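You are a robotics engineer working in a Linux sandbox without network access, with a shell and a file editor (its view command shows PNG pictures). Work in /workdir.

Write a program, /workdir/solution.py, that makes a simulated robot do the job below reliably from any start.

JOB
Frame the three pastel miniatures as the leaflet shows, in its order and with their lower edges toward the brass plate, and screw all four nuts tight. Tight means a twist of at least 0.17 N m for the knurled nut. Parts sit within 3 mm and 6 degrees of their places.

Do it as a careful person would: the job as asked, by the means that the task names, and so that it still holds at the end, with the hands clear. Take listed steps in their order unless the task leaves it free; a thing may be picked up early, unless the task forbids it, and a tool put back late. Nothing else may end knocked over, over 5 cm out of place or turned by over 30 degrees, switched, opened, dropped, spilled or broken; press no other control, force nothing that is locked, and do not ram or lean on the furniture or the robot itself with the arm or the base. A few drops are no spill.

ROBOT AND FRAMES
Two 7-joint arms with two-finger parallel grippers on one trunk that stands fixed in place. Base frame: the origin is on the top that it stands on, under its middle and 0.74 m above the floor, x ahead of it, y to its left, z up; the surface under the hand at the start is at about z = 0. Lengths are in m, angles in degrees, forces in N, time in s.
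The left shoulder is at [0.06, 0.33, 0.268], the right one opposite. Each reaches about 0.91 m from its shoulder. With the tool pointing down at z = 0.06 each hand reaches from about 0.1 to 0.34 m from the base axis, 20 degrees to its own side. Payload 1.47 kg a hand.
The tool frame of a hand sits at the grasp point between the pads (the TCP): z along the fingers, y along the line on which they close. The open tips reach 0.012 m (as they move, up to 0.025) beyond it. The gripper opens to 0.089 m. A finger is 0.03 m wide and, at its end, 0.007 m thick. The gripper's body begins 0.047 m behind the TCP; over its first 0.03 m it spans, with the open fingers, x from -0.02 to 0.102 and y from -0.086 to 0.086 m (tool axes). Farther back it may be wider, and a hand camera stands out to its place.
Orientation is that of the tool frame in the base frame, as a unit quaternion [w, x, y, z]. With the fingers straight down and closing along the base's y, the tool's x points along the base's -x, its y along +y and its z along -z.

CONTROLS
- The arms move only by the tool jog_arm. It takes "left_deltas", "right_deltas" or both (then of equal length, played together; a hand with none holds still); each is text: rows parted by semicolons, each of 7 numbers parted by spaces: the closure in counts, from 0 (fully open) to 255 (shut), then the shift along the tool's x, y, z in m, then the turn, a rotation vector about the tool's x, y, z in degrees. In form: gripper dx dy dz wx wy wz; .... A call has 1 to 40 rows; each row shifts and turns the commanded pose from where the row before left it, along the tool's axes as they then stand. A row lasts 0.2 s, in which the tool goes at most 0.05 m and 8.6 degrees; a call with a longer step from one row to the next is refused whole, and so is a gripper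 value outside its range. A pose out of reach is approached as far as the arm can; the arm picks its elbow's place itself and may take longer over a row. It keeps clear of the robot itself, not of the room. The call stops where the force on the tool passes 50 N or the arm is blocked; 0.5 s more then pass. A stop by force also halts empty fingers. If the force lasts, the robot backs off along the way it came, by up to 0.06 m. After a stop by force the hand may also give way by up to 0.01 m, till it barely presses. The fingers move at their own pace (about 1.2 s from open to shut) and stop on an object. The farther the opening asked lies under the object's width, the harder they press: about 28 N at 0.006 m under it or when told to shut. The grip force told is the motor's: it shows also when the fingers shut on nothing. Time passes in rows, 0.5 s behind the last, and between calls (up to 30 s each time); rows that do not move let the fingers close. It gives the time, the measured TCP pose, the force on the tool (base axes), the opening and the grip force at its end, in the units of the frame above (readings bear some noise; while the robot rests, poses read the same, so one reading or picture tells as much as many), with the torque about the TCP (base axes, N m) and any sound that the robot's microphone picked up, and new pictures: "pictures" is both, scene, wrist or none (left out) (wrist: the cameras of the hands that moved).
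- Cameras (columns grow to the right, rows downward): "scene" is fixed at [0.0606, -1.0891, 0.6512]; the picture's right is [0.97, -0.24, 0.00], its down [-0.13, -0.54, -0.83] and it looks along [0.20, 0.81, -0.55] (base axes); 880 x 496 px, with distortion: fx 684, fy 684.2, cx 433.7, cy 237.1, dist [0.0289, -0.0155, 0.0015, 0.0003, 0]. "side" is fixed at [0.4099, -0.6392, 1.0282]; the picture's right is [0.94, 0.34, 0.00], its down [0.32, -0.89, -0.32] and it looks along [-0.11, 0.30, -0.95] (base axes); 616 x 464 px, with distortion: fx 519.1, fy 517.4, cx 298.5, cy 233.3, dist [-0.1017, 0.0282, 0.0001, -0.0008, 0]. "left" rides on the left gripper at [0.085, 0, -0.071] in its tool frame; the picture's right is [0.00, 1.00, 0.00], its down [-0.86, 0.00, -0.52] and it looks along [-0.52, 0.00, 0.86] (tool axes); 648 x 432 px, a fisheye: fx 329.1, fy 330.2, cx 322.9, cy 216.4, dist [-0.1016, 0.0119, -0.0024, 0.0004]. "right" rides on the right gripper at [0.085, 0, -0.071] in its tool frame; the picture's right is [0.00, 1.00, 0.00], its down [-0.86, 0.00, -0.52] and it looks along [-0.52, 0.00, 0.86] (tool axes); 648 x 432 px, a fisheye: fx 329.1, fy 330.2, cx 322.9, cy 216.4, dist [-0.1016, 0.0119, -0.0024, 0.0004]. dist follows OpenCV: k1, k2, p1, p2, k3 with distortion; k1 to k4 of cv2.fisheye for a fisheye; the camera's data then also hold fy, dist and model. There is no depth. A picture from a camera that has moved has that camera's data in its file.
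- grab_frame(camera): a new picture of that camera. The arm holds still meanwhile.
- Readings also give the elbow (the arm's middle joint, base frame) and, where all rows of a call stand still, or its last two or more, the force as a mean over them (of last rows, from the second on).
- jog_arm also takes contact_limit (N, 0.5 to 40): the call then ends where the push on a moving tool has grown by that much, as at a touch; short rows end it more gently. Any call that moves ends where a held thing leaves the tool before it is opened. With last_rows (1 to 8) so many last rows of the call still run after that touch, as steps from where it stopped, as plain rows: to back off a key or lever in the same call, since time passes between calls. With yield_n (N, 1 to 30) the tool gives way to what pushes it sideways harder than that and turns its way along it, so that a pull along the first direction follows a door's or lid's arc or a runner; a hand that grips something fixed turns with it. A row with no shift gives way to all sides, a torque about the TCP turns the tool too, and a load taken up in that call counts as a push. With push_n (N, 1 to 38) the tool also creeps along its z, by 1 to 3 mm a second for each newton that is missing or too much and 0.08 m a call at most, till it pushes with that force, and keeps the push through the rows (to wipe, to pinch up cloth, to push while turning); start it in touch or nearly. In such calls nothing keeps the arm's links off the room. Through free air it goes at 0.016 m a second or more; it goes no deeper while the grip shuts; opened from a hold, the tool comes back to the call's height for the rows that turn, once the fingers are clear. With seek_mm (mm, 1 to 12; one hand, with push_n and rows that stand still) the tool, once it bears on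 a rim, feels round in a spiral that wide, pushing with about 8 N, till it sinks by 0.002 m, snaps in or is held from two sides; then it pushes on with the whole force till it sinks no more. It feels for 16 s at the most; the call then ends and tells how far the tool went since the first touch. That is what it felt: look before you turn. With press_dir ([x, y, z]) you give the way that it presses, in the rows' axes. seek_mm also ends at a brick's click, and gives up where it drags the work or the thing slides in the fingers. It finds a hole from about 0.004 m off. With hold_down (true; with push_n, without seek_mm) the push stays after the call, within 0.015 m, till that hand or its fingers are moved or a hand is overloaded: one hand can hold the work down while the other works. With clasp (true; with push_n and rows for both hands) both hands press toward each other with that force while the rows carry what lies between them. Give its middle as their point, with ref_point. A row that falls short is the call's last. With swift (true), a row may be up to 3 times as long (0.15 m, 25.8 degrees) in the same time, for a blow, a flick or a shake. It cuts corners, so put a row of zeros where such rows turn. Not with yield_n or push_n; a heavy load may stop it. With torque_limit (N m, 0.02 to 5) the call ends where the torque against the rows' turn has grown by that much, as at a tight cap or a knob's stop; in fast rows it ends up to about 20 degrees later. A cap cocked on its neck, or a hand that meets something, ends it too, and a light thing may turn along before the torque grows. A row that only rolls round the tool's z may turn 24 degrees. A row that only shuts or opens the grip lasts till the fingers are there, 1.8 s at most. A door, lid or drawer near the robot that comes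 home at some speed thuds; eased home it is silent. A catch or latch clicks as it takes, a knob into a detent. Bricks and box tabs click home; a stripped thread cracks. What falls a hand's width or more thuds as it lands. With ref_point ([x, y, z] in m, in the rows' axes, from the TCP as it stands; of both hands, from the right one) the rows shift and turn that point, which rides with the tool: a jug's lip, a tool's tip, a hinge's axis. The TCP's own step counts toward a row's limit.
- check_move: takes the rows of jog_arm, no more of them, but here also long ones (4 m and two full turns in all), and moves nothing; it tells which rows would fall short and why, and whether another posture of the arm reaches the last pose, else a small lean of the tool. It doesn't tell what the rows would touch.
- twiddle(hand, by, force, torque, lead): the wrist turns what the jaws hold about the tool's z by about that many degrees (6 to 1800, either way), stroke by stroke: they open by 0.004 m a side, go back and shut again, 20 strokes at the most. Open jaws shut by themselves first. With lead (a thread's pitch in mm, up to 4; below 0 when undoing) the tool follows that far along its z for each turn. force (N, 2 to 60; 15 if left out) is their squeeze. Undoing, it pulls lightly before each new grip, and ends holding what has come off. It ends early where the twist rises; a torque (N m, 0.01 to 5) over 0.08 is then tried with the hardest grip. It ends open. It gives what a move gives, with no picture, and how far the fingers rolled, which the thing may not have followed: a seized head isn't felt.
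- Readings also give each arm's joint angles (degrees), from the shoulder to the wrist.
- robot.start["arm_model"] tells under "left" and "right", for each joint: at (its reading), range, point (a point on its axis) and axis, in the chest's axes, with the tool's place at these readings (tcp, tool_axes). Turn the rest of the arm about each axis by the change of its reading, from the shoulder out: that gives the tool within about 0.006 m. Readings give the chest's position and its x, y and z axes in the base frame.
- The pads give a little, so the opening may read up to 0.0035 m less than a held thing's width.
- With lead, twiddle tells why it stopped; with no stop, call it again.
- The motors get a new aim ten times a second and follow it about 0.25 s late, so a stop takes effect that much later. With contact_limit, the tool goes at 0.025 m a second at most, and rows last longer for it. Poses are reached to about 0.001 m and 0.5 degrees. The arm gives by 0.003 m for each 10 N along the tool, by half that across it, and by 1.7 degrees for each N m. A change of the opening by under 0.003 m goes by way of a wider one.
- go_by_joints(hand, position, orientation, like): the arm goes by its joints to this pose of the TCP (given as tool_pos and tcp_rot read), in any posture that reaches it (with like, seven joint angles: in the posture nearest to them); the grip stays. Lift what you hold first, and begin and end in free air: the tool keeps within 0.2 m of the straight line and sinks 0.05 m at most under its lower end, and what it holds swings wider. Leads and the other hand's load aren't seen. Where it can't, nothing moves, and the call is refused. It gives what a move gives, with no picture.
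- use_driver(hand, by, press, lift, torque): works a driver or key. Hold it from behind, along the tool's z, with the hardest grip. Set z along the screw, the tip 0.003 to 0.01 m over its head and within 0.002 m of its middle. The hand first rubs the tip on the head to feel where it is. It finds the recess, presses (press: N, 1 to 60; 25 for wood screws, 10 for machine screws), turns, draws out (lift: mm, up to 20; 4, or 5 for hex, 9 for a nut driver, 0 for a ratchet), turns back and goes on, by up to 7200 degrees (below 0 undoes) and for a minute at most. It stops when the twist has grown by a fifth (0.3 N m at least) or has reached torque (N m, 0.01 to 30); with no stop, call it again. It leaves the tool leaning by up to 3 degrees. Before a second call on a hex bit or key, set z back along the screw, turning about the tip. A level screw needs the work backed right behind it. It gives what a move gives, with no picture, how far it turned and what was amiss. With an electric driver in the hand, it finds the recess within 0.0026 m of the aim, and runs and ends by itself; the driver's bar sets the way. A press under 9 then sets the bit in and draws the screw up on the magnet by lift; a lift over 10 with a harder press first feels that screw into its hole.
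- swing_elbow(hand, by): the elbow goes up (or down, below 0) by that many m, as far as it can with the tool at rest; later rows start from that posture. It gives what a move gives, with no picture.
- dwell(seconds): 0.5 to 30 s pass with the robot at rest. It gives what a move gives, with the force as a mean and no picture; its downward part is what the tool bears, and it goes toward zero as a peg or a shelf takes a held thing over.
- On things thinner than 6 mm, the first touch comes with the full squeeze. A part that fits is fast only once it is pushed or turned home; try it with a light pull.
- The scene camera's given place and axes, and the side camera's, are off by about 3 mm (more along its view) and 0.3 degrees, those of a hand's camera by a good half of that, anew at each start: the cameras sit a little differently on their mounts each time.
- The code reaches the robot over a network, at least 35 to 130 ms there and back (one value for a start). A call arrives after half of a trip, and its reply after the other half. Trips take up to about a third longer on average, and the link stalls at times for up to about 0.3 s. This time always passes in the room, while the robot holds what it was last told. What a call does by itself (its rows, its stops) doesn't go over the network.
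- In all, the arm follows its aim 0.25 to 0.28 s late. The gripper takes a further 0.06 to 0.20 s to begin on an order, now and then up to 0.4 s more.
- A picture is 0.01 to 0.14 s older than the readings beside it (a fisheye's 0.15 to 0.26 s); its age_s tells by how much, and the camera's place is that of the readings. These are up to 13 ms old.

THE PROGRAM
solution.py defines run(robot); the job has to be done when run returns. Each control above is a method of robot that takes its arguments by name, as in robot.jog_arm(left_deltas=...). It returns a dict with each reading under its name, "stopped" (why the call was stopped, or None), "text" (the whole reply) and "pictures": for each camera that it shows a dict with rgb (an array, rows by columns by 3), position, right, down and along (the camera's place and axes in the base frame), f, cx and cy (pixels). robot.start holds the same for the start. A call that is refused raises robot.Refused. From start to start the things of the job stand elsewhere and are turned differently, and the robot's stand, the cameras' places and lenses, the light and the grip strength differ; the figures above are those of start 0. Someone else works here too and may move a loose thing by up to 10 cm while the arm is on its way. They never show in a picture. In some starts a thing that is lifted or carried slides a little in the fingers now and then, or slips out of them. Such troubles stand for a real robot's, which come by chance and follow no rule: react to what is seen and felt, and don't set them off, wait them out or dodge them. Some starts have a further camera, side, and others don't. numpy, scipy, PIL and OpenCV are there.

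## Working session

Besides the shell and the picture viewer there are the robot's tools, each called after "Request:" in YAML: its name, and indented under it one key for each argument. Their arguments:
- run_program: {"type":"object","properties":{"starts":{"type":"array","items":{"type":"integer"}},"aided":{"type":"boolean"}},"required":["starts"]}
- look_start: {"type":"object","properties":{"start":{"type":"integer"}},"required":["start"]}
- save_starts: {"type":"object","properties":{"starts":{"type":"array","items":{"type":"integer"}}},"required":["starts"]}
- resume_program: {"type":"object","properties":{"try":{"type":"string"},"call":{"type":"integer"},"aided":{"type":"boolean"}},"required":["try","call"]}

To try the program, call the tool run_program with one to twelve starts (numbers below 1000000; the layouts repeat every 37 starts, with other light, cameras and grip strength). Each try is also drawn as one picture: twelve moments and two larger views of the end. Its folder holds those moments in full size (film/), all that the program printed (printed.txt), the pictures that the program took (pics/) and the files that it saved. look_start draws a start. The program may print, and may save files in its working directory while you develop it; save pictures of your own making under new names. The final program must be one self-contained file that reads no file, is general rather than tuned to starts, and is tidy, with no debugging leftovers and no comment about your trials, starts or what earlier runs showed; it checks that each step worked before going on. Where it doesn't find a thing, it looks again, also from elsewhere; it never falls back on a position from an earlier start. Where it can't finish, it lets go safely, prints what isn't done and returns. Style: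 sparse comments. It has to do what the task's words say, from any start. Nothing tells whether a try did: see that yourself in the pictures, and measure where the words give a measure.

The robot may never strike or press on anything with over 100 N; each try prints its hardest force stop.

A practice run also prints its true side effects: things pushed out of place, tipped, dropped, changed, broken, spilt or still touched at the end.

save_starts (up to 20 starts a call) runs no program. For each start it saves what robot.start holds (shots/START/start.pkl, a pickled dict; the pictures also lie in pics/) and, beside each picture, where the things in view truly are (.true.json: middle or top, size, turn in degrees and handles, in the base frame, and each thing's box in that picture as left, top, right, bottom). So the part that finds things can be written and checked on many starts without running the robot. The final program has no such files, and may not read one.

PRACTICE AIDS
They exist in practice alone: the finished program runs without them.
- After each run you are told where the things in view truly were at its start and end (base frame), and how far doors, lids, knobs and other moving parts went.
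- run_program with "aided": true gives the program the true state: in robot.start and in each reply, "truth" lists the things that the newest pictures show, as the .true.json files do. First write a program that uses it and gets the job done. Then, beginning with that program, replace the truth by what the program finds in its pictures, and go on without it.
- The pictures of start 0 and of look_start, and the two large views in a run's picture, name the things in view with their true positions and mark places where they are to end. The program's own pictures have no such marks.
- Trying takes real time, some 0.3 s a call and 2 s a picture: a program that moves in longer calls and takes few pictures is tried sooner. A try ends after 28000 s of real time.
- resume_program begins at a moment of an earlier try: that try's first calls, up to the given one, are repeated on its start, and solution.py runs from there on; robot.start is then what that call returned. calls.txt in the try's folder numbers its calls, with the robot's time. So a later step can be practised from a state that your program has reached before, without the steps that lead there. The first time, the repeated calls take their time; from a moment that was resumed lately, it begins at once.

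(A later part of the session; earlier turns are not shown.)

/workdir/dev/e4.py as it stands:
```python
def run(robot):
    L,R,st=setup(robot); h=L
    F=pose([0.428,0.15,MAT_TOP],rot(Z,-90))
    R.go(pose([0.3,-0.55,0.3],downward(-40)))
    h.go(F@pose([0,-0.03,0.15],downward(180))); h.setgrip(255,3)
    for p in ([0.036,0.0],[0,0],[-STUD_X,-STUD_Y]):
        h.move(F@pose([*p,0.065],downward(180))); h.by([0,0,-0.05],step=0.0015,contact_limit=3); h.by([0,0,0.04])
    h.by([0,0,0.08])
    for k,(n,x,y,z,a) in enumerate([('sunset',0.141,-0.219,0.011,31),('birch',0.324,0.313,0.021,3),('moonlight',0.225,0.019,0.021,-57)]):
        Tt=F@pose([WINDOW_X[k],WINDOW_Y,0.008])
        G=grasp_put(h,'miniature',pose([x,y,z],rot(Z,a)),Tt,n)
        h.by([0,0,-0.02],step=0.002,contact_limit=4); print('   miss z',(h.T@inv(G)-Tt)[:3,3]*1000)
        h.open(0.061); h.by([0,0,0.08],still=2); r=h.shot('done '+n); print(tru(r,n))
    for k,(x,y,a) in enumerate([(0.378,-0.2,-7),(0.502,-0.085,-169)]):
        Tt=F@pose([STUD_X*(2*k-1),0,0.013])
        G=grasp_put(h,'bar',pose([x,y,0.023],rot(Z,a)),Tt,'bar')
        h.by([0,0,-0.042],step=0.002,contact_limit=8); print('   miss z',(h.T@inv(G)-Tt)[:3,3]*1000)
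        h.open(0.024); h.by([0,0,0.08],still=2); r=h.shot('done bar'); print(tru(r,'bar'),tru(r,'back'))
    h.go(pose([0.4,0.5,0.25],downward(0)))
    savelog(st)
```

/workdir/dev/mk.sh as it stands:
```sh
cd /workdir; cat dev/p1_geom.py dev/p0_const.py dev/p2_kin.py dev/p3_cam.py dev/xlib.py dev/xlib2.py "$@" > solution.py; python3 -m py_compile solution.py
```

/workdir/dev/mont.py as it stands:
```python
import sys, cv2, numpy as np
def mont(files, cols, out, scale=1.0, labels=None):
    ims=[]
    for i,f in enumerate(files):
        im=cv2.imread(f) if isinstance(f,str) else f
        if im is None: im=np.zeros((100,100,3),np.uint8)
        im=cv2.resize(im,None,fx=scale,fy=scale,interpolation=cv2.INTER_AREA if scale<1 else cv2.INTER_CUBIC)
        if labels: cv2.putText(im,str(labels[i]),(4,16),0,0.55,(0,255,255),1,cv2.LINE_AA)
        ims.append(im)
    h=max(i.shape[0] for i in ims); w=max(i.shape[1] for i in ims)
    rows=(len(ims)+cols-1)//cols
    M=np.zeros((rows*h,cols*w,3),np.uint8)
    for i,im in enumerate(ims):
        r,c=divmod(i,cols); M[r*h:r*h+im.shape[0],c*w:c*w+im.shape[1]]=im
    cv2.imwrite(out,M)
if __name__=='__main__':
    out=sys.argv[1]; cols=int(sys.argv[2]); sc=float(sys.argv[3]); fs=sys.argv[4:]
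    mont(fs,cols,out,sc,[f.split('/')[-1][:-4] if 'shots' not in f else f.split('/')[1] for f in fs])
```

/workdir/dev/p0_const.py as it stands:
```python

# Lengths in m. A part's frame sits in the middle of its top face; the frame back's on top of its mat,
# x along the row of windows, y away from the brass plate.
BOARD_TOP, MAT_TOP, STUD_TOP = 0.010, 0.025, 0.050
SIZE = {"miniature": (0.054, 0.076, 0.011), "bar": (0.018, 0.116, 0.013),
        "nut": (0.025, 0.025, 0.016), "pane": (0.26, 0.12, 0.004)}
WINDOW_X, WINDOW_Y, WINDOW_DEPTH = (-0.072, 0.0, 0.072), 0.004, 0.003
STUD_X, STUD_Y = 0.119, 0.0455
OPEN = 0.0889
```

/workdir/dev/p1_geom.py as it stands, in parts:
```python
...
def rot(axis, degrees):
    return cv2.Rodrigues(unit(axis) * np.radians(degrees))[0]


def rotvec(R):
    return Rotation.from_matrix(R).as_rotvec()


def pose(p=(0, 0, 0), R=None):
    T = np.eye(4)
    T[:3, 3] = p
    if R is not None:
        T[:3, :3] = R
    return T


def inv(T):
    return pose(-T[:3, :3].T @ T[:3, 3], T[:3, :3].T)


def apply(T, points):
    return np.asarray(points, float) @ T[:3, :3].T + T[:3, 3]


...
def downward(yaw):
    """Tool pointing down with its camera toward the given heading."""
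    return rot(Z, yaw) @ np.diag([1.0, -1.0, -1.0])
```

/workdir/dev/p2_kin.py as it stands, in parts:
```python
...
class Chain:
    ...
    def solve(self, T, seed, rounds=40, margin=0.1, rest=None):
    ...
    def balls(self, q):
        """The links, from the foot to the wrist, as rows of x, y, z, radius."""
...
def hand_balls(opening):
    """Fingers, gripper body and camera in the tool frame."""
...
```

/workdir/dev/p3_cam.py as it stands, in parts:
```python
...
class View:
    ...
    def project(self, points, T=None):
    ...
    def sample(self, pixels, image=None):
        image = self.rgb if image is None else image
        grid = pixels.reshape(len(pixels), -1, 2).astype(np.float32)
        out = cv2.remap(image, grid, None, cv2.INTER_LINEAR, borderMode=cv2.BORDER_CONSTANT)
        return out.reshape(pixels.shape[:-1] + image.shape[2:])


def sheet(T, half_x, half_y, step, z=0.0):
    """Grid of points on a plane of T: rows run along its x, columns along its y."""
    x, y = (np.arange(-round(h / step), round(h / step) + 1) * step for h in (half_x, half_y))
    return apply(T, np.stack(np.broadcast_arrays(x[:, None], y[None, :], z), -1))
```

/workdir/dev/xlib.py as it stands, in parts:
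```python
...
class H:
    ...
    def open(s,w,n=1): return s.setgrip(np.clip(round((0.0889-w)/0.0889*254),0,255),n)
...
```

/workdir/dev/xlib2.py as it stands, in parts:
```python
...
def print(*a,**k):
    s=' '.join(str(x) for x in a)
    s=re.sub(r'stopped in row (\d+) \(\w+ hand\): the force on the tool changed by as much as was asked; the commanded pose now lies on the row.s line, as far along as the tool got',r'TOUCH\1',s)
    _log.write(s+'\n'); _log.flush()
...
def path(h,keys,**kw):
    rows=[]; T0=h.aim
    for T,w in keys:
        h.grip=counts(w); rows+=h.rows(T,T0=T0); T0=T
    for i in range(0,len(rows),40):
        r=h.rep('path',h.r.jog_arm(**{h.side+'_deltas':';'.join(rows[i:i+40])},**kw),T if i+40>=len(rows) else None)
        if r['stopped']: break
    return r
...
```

View /workdir/v/a.png

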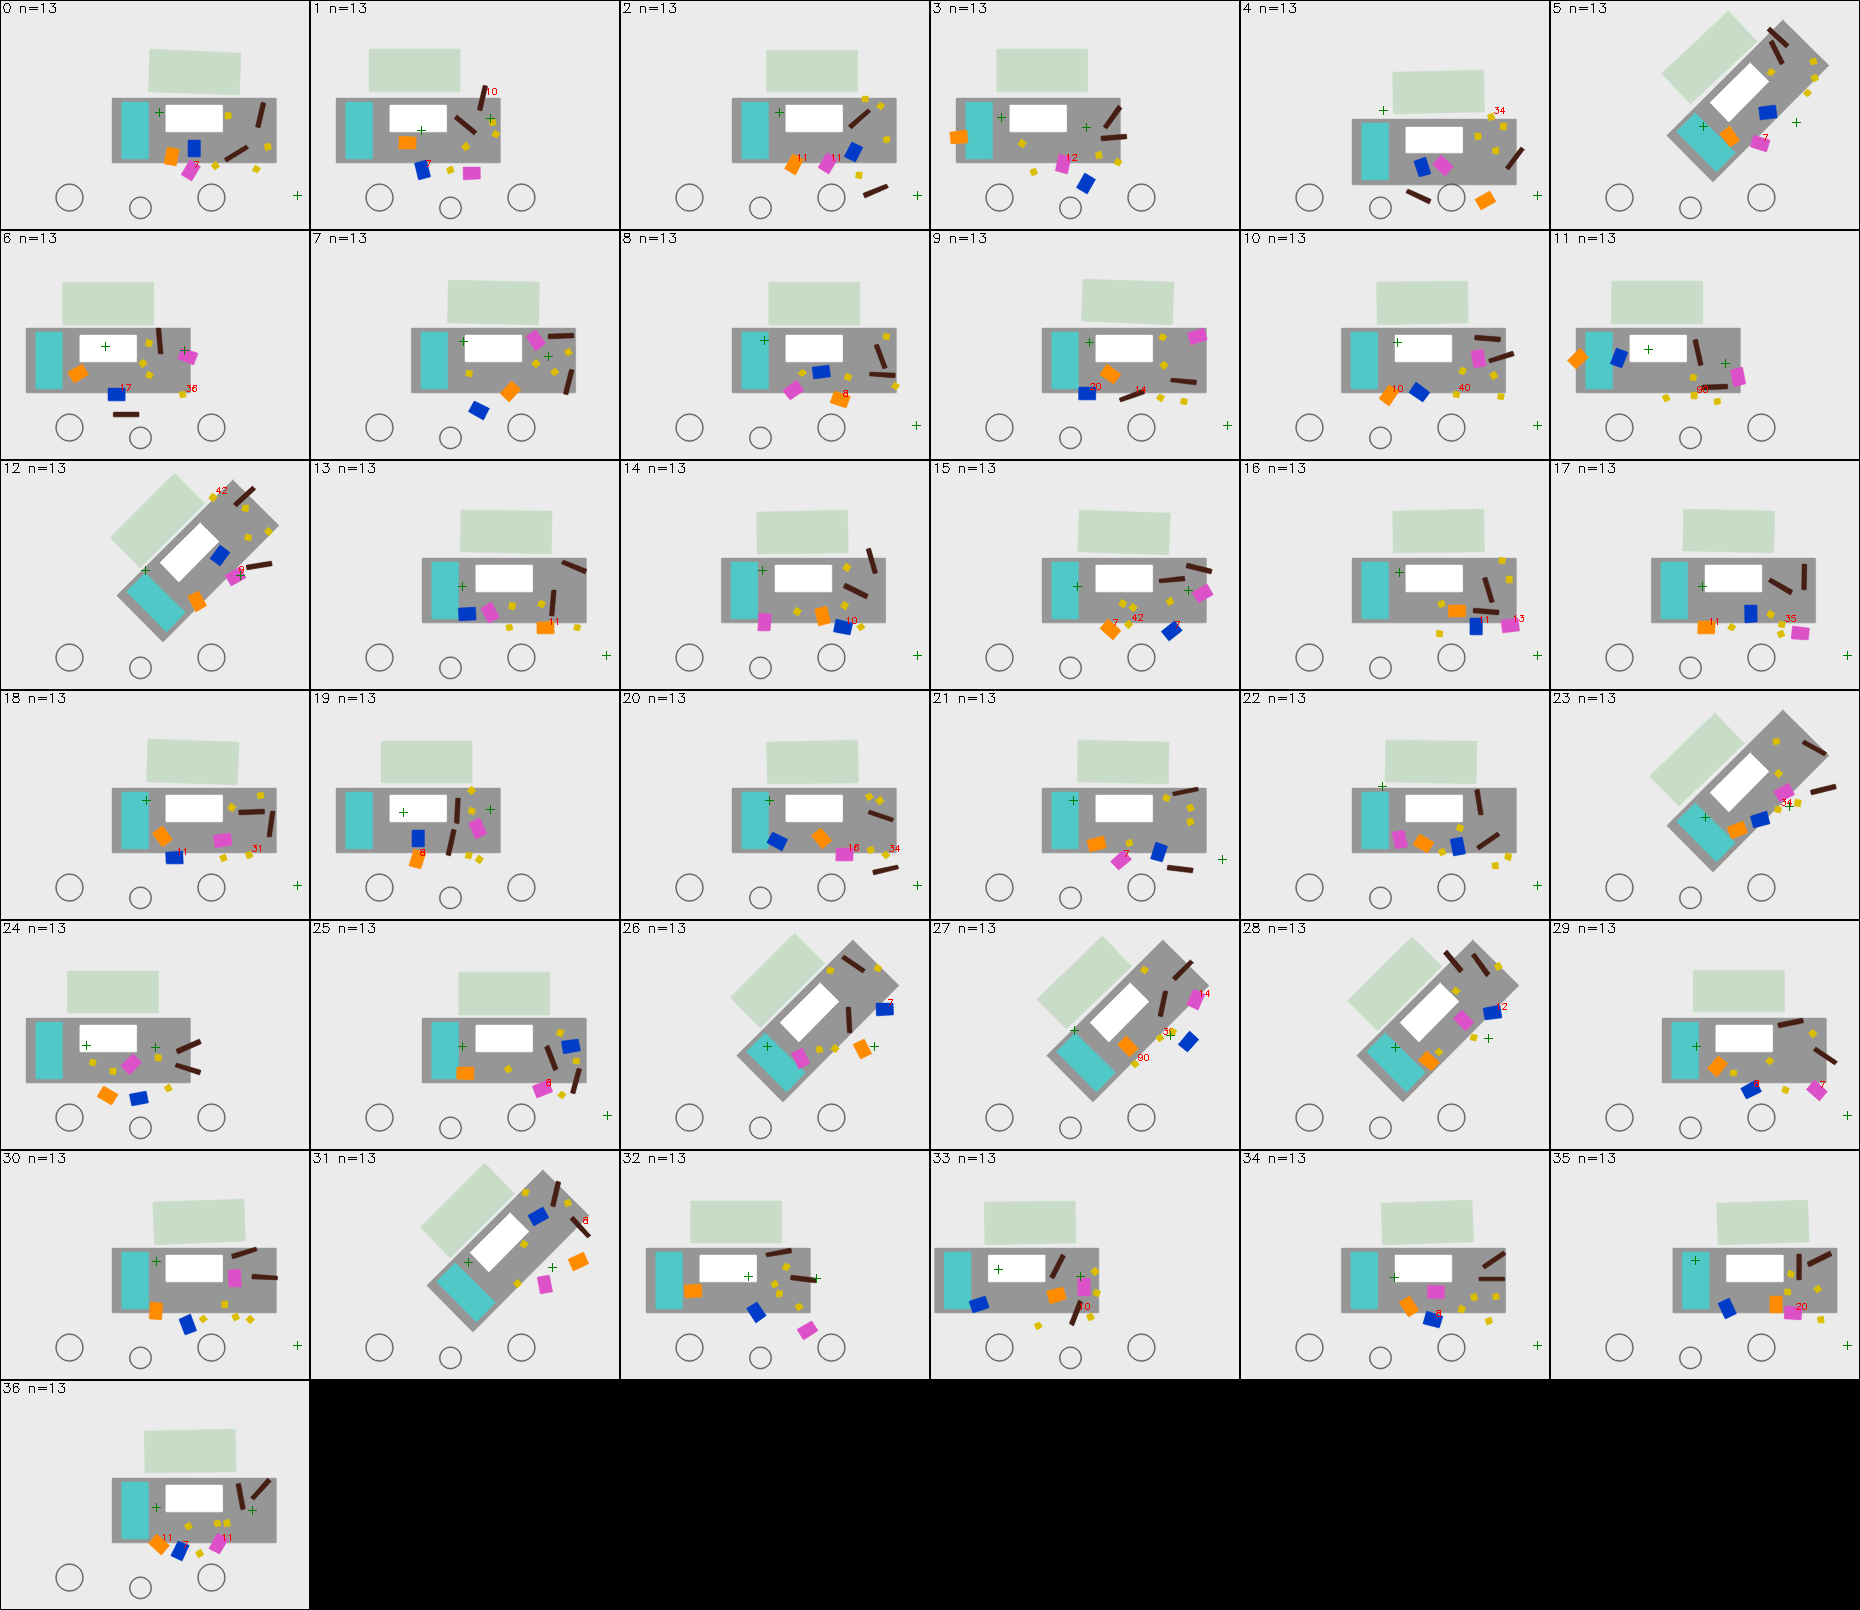

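```bash
cd /workdir; cat > /tmp/a.py <<'E'
import pickle,cv2,sys,json,os
sys.path.insert(0,'dev')
from mont import mont
exec(open('dev/p1_geom.py').read()+open('dev/p0_const.py').read()+open('dev/p3_cam.py').read())
TR=pickle.load(open('dev/truth.pkl','rb'))
ims=[];lab=[]
allp=[]
for s,th in TR.items():
    g=lambda n:[t for t in th if n in t['name']][0]
    F=pose(g('back')['centre'],rot(Z,g('back')['yaw'])); Fi=inv(F)
    show=False
    im=np.full((330,300,3),235,np.uint8)
    px=lambda p:np.int32(np.c_[(np.atleast_2d(p)[:,0]+0.42)*1000,(0.09-np.atleast_2d(p)[:,1])*900]*16)
    col={'sunset':(200,80,220),'birch':(0,140,255),'moonlight':(200,60,0),'spacer':(20,30,70),'acrylic':(200,200,80),'knurled':(0,190,220),'frame':(255,255,255),'leaflet':(200,220,200),'framing':(150,150,150)}
    for t in sorted(th,key=lambda t:-t['size'][0]*t['size'][1]):
        T=Fi@pose(t['centre'],rot(Z,t['yaw'])); h=np.array(t['size'])/2
        c=apply(T,np.array([[1,1,0],[1,-1,0],[-1,-1,0],[-1,1,0]])*h)
        n=t['name'].split()[0]
        if n in('sunset','birch','moonlight','spacer','knurled'):
            allp.append(T[:2,3])
            if c[:,0].min()<-0.205: show=True
        if n=='acrylic':
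            for y in (0.017,-0.127): cv2.rectangle(im,tuple(px([-0.31,y+0.005])[0]//16),tuple(px([-0.24,y-0.005])[0]//16),(30,60,120),-1)
            pc=c
        else: cv2.fillPoly(im,[px(c)],col[n],cv2.LINE_AA,4)
        if t['tilt']>2: cv2.putText(im,str(t['tilt']),tuple(px(T[:3,3])[0]//16),0,0.5,(0,0,0))
    cv2.polylines(im,[px(pc)],True,(200,200,0),2,cv2.LINE_AA,4)
    if show: ims.append(im); lab.append(s); cv2.putText(im,str(s),(40,14),0,0.5,(0,0,0))
mont(ims,5,'v/a.png',1)
allp=np.array(allp); print(allp.min(0),allp.max(0))
E
python3 /tmp/a.py
```

```text
[-0.373 -0.336] [0.378 0.106]
```

View /workdir/v/a.png

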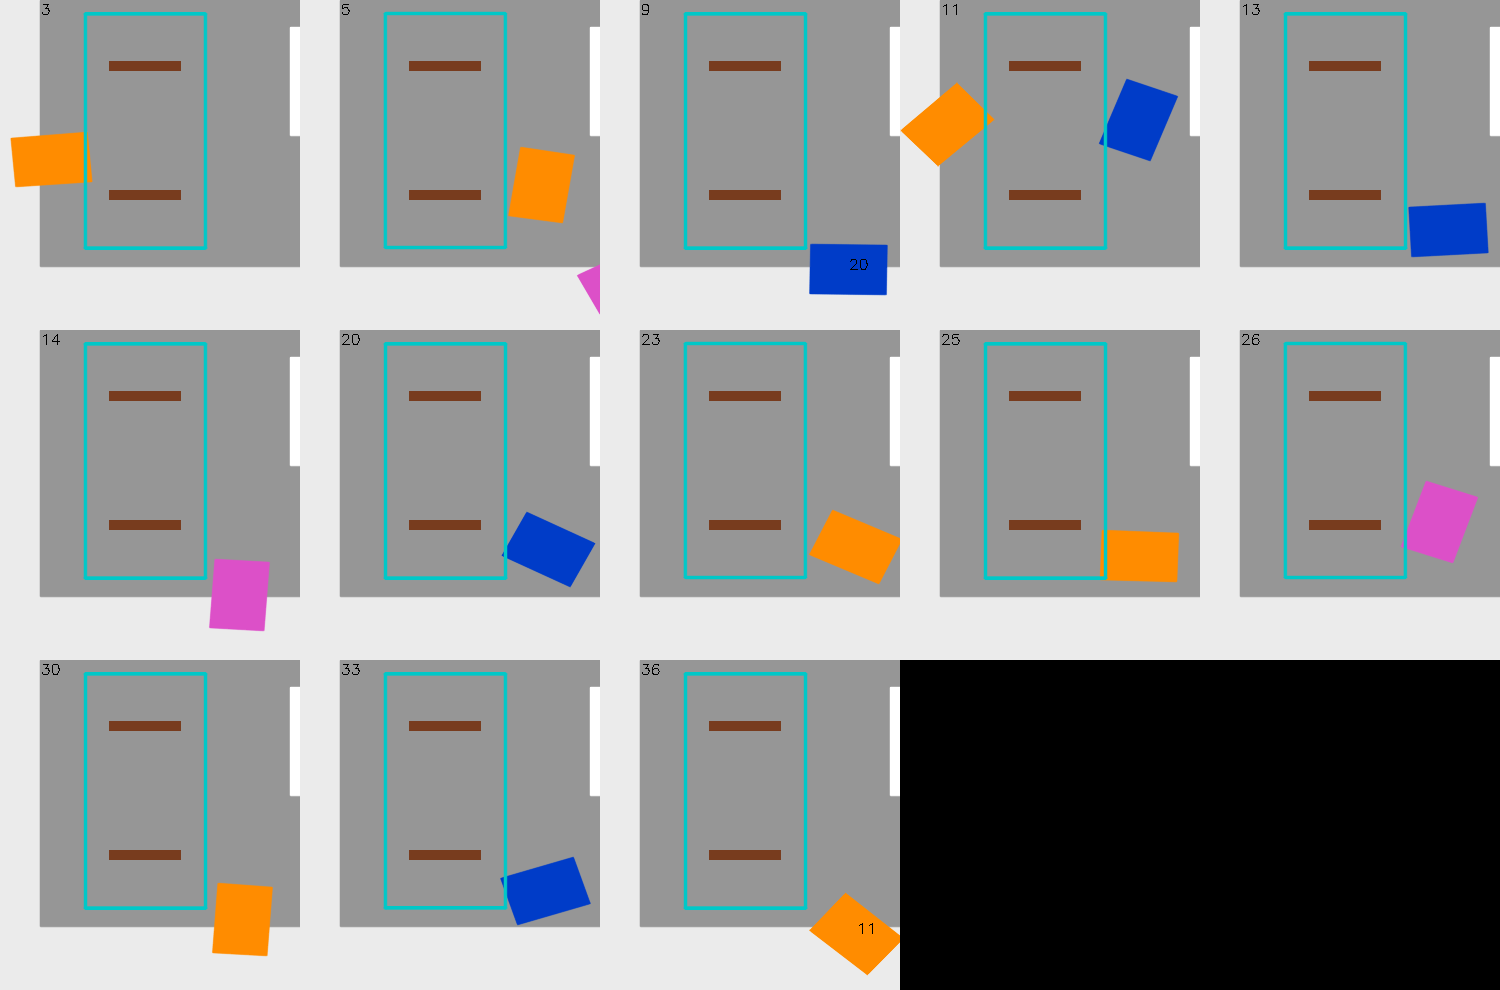

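```bash
cd /workdir; cat > /tmp/a.py <<'E'
import pickle,cv2,sys,json,os,time
sys.path.insert(0,'dev')
from mont import mont
exec(open('dev/p1_geom.py').read()+open('dev/p0_const.py').read()+open('dev/p2_kin.py').read()+open('dev/p3_cam.py').read())
d=pickle.load(open('shots/0/start.pkl','rb'))
print(d.keys())
for h in('left','right'): print(d['arm_model'][h]['range'])
c=Chain(d['arm_model']['right'],pose(d['chest position'],np.array(d['chest axes']).T))
T=pose([0.4,-0.2,0.05],downward(30)); seed=np.radians([20,0,0,120,0,60,0])
t=time.time(); 
for i in range(20): q=c.solve(T,seed,rest=seed)
print((time.time()-t)/20,np.degrees(q))
t=time.time(); 
for i in range(20): b=c.balls(q)
print((time.time()-t)/20,len(b),len(hand_balls(0.05)))
for s in range(0,37,3):
    d=pickle.load(open(f'shots/{s}/start.pkl','rb')); print(s,d['chest position'],d['left_joint angles'],d['right_joint angles'])
L=pickle.load(open('runs/006_start32/log.pkl','rb'))
mont([L[i]['pic']['rgb'][...,::-1].copy() for i in (4,5,6,10,14,15)],2,'v/a.png')
E
python3 /tmp/a.py
```

```text
dict_keys(['stopped', 'text', 'time', 'left_tool_pos', 'left_tcp_rot', 'left_ft_force', 'left_wrist_torque', 'left_opening', 'left_gripper_force', 'left_joint angles', 'left_elbow', 'right_tool_pos', 'right_tcp_rot', 'right_ft_force', 'right_wrist_torque', 'right_opening', 'right_gripper_force', 'right_joint angles', 'right_elbow', 'chest position', 'chest axes', 'pictures', 'arm_model'])
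[[-175.0, 175.0], [-116.0, 118.0], [-175.0, 175.0], [-3.0, 181.0], [-175.0, 175.0], [-95.0, 178.0], [-175.0, 175.0]]
[[-175.0, 175.0], [-116.0, 118.0], [-175.0, 175.0], [-3.0, 181.0], [-175.0, 175.0], [-95.0, 178.0], [-175.0, 175.0]]
0.009706616401672363 [ 2.03736841e+01  7.01919457e-01  5.48002329e-01  1.50717100e+02
 -9.18445590e-03  2.85762506e+01 -9.06629403e+00]
0.0008335709571838379 32 65
0 [0.0, -0.0, 0.2681] [48.8, 19.7, -2.6, 85.2, 0.9, 75.1, -133.9] [-87.5, -15.3, -1.1, 116.9, -0.3, 78.4, 91.5]
3 [0.0001, -0.0001, 0.2679] [53.6, -30.0, -41.5, 126.0, -19.8, 78.1, -159.6] [43.7, -13.2, -5.0, 118.0, -1.2, 75.2, -140.9]
6 [-0.0001, 0.0002, 0.268] [39.8, -13.9, -13.9, 119.2, -3.4, 74.3, -152.8] [79.5, -32.6, -48.4, 126.4, -24.4, 77.7, -138.4]
9 [-0.0, 0.0, 0.2679] [41.4, 20.1, 6.6, 86.8, -2.3, 73.2, -131.7] [-87.7, -15.1, -0.9, 113.2, -0.2, 81.9, 91.4]
12 [-0.0001, 0.0002, 0.2681] [33.9, 11.9, 8.8, 92.0, -1.9, 76.3, -137.0] [-69.2, -20.4, 43.2, 124.8, 14.6, 71.0, 147.3]
15 [-0.0001, 0.0, 0.2681] [43.1, 2.9, 5.1, 95.8, -0.3, 81.3, -131.8] [-50.8, -19.3, 12.3, 115.3, 4.1, 83.6, 140.4]
18 [-0.0, -0.0, 0.2678] [35.2, 12.3, 7.7, 86.3, -1.7, 81.5, -137.0] [-85.1, -14.8, -3.4, 124.5, -0.9, 70.3, 92.0]
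21 [-0.0001, 0.0001, 0.268] [30.3, 10.6, 11.7, 95.2, -2.2, 74.4, -137.7] [-66.4, -15.3, -4.6, 120.7, -1.2, 74.5, 109.5]
24 [-0.0, 0.0002, 0.2679] [82.9, -45.3, -44.6, 120.8, -30.2, 94.2, -134.4] [37.0, -12.2, 1.5, 118.8, 0.3, 73.3, -141.7]
27 [0.0001, 0.0001, 0.2679] [28.8, 11.2, 14.0, 88.2, -2.7, 81.0, -137.1] [-75.7, -22.2, 45.7, 113.3, 15.8, 82.9, 145.8]
30 [-0.0, -0.0001, 0.2679] [34.0, 18.7, 14.1, 89.2, -4.7, 72.6, -131.2] [-87.7, -15.3, -1.0, 119.2, -0.3, 76.1, 91.4]
33 [0.0, 0.0, 0.268] [73.9, -49.7, -56.6, 132.2, -39.9, 82.9, -144.6] [36.9, -9.0, 3.3, 117.5, 0.5, 71.5, -140.0]
36 [0.0, -0.0001, 0.268] [46.3, 7.9, 5.5, 92.7, -0.8, 79.4, -128.1] [-58.4, -24.1, 21.9, 126.5, 9.1, 76.2, 139.6]
```

View /workdir/v/a.png

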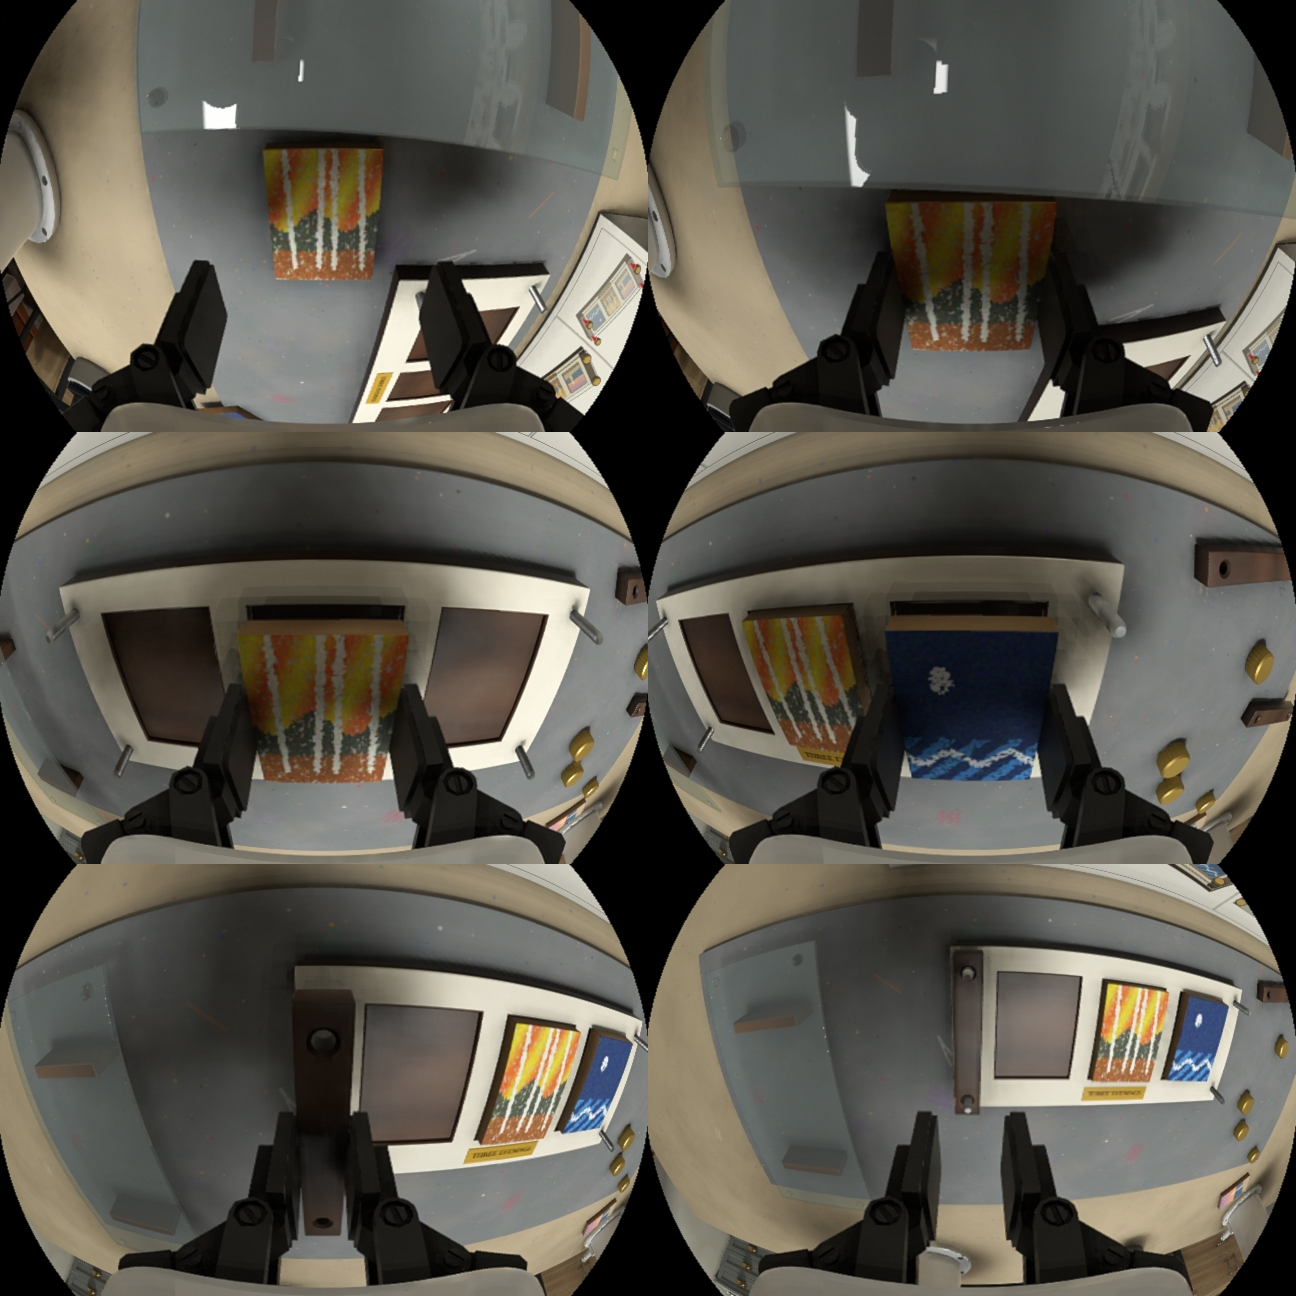

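```bash
cd /workdir; python3 dev/mont.py v/a.png 3 0.72 shots/5/pics/000_scene.png shots/12/pics/000_scene.png shots/27/pics/000_scene.png shots/1/pics/000_scene.png shots/33/pics/000_scene.png shots/4/pics/000_scene.png shots/12/pics/000_left.png shots/33/pics/000_left.png shots/35/pics/000_right.png
```

```text
(no output)
```

View /workdir/v/a.png

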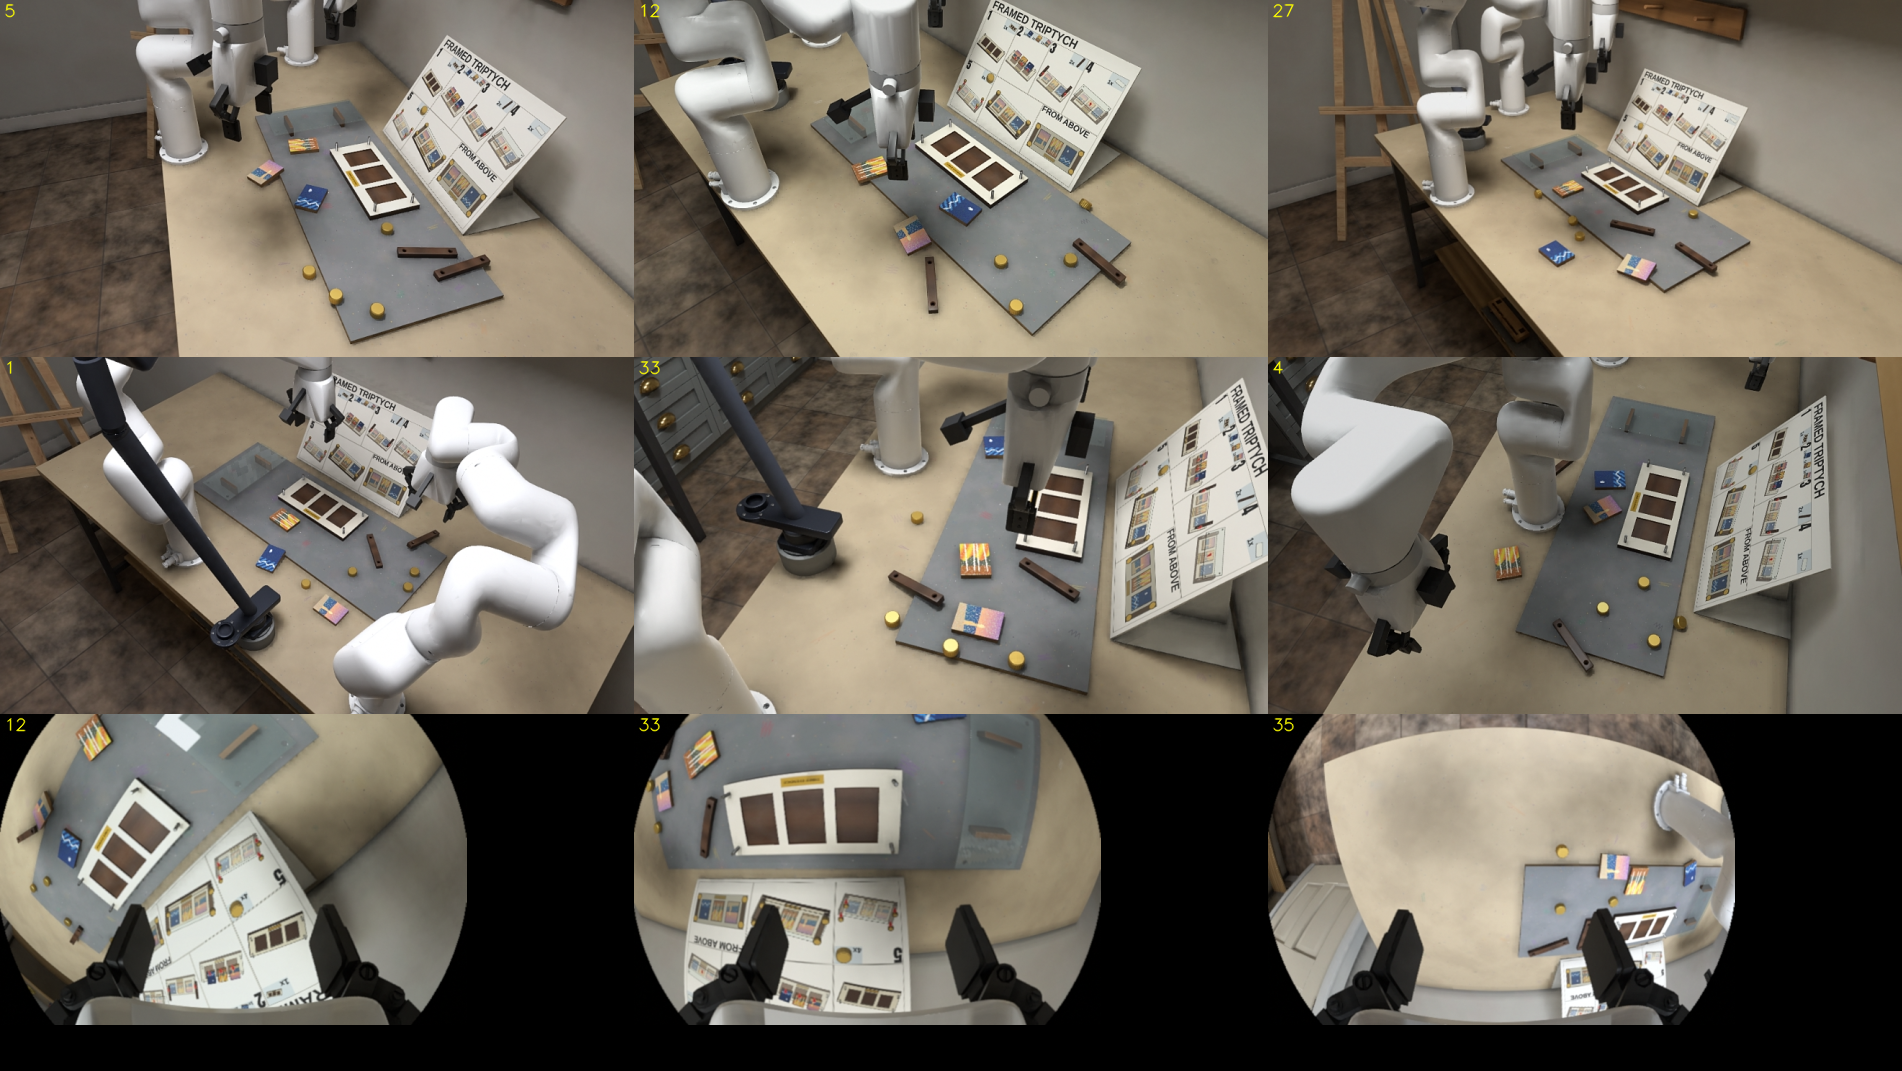

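```bash
cd /workdir; cat > /tmp/a.py <<'E'
import pickle,cv2,sys,json,os,time
sys.path.insert(0,'dev')
from mont import mont
exec(open('dev/p1_geom.py').read()+open('dev/p0_const.py').read()+open('dev/p2_kin.py').read()+open('dev/p3_cam.py').read())
TR=pickle.load(open('dev/truth.pkl','rb'))
res=[]
for s in range(40):
    d=pickle.load(open(f'shots/{s}/start.pkl','rb'))
    t=[t for t in TR[s%37] if 'back' in t['name']][0]; F=pose([*t['centre'][:2],0],rot(Z,t['yaw']))
    P=sheet(F@pose([0,0.33,0.5],np.c_[-Z,X,np.cross(-Z,X)]),0.5,0.9,0.004)
    for c in ('scene','side'):
        if c not in d['pictures']: continue
        v=View(d['pictures'][c]); im=v.sample(v.project(P))
        res.append(((im[:150].sum(2)>0).mean(),s,c,im,apply(inv(F),v.eye)))
res.sort(key=lambda r:-r[0])
ims=[]
for r in res[:9]:
    im=r[3][...,::-1].astype(np.uint8).copy()
    for z in range(0,11,2): cv2.line(im,(0,250-25*z),(451,250-25*z),(0,255,0),1)
    for x in range(-8,9,4): cv2.line(im,(225+25*x,0),(225+25*x,250),(0,255,0),1)
    ims.append(im); print(r[:3],r[4].round(2))
mont(ims,3,'v/a.png',1.2,[r[1:3] for r in res])
E
python3 /tmp/a.py
```

```text
(np.float64(0.6304360679970437), 38, 'side') [ 1.12 -1.3   0.77]
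(np.float64(0.22672579453067257), 24, 'scene') [-0.73 -0.76  1.55]
(np.float64(0.18016260162601627), 21, 'scene') [0.84 0.04 1.12]
(np.float64(0.17528455284552846), 10, 'scene') [0.85 0.01 1.22]
(np.float64(0.11510716925351072), 38, 'scene') [-1.1  -0.12  0.79]
(np.float64(0.09960088691796008), 14, 'side') [ 0.44 -0.47  1.39]
(np.float64(0.09921655580192165), 12, 'side') [0.16 0.03 1.43]
(np.float64(0.09753141167775314), 22, 'scene') [ 1.16 -0.34  0.81]
(np.float64(0.09710273466371028), 27, 'scene') [ 0.94 -0.84  0.78]
```

View /workdir/v/a.png

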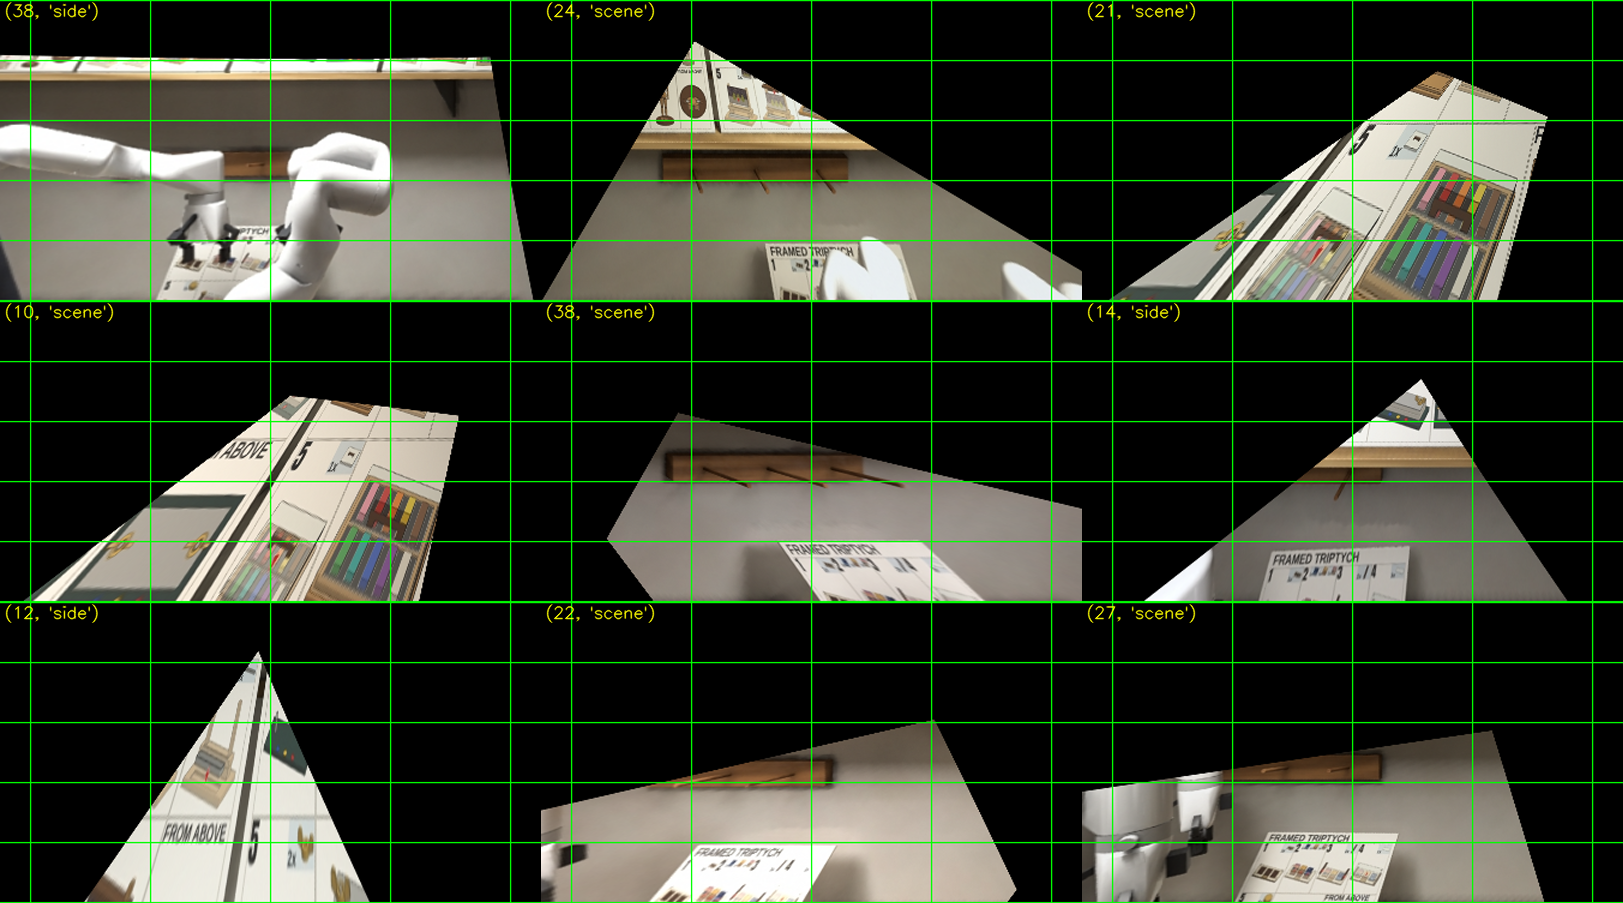

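```bash
cd /workdir
cat > /tmp/a.py <<'E'
import pickle,cv2,sys,json,os,time
exec(open('dev/p1_geom.py').read()+open('dev/p0_const.py').read()+open('dev/p2_kin.py').read()+open('dev/p3_cam.py').read())
np.set_printoptions(precision=2,suppress=True,linewidth=200)
M=pose([0.085,0,-0.071],Rotation.from_matrix(np.array([[0,1,0],[-0.8564,0,-0.5163],[-0.5163,0,0.8564]]).T).as_matrix())
o=[]
for s in range(40):
    d=pickle.load(open(f'shots/{s}/start.pkl','rb'))
    for h in ('left','right'):
        w,x,y,z=d[h+'_tcp_rot']; T=pose(d[h+'_tool_pos'],Rotation.from_quat([x,y,z,w]).as_matrix())
        v=View(d['pictures'][h]); E=inv(M)@inv(T)@v.T
        o.append([*E[:3,3]*1000,*np.degrees(rotvec(E[:3,:3])),*v.focal,*v.middle,*v.k[:2],*v.size,v.fisheye])
o=np.array(o); print(o.mean(0)); print(o.std(0)); print(o.min(0)); print(o.max(0))
E
python3 /tmp/a.py
```

```text
[ -0.03  -0.74   0.93  -0.06  -0.01   0.01 329.1  330.2  322.9  216.4   -0.1    0.01 648.   432.     1.  ]
[0.73 0.72 0.79 0.05 0.05 0.05 0.   0.   0.   0.   0.   0.   0.   0.   0.  ]
[ -1.4   -2.56  -0.47  -0.24  -0.14  -0.15 329.1  330.2  322.9  216.4   -0.1    0.01 648.   432.     1.  ]
[  1.4    0.63   2.49   0.07   0.08   0.14 329.1  330.2  322.9  216.4   -0.1    0.01 648.   432.     1.  ]
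```

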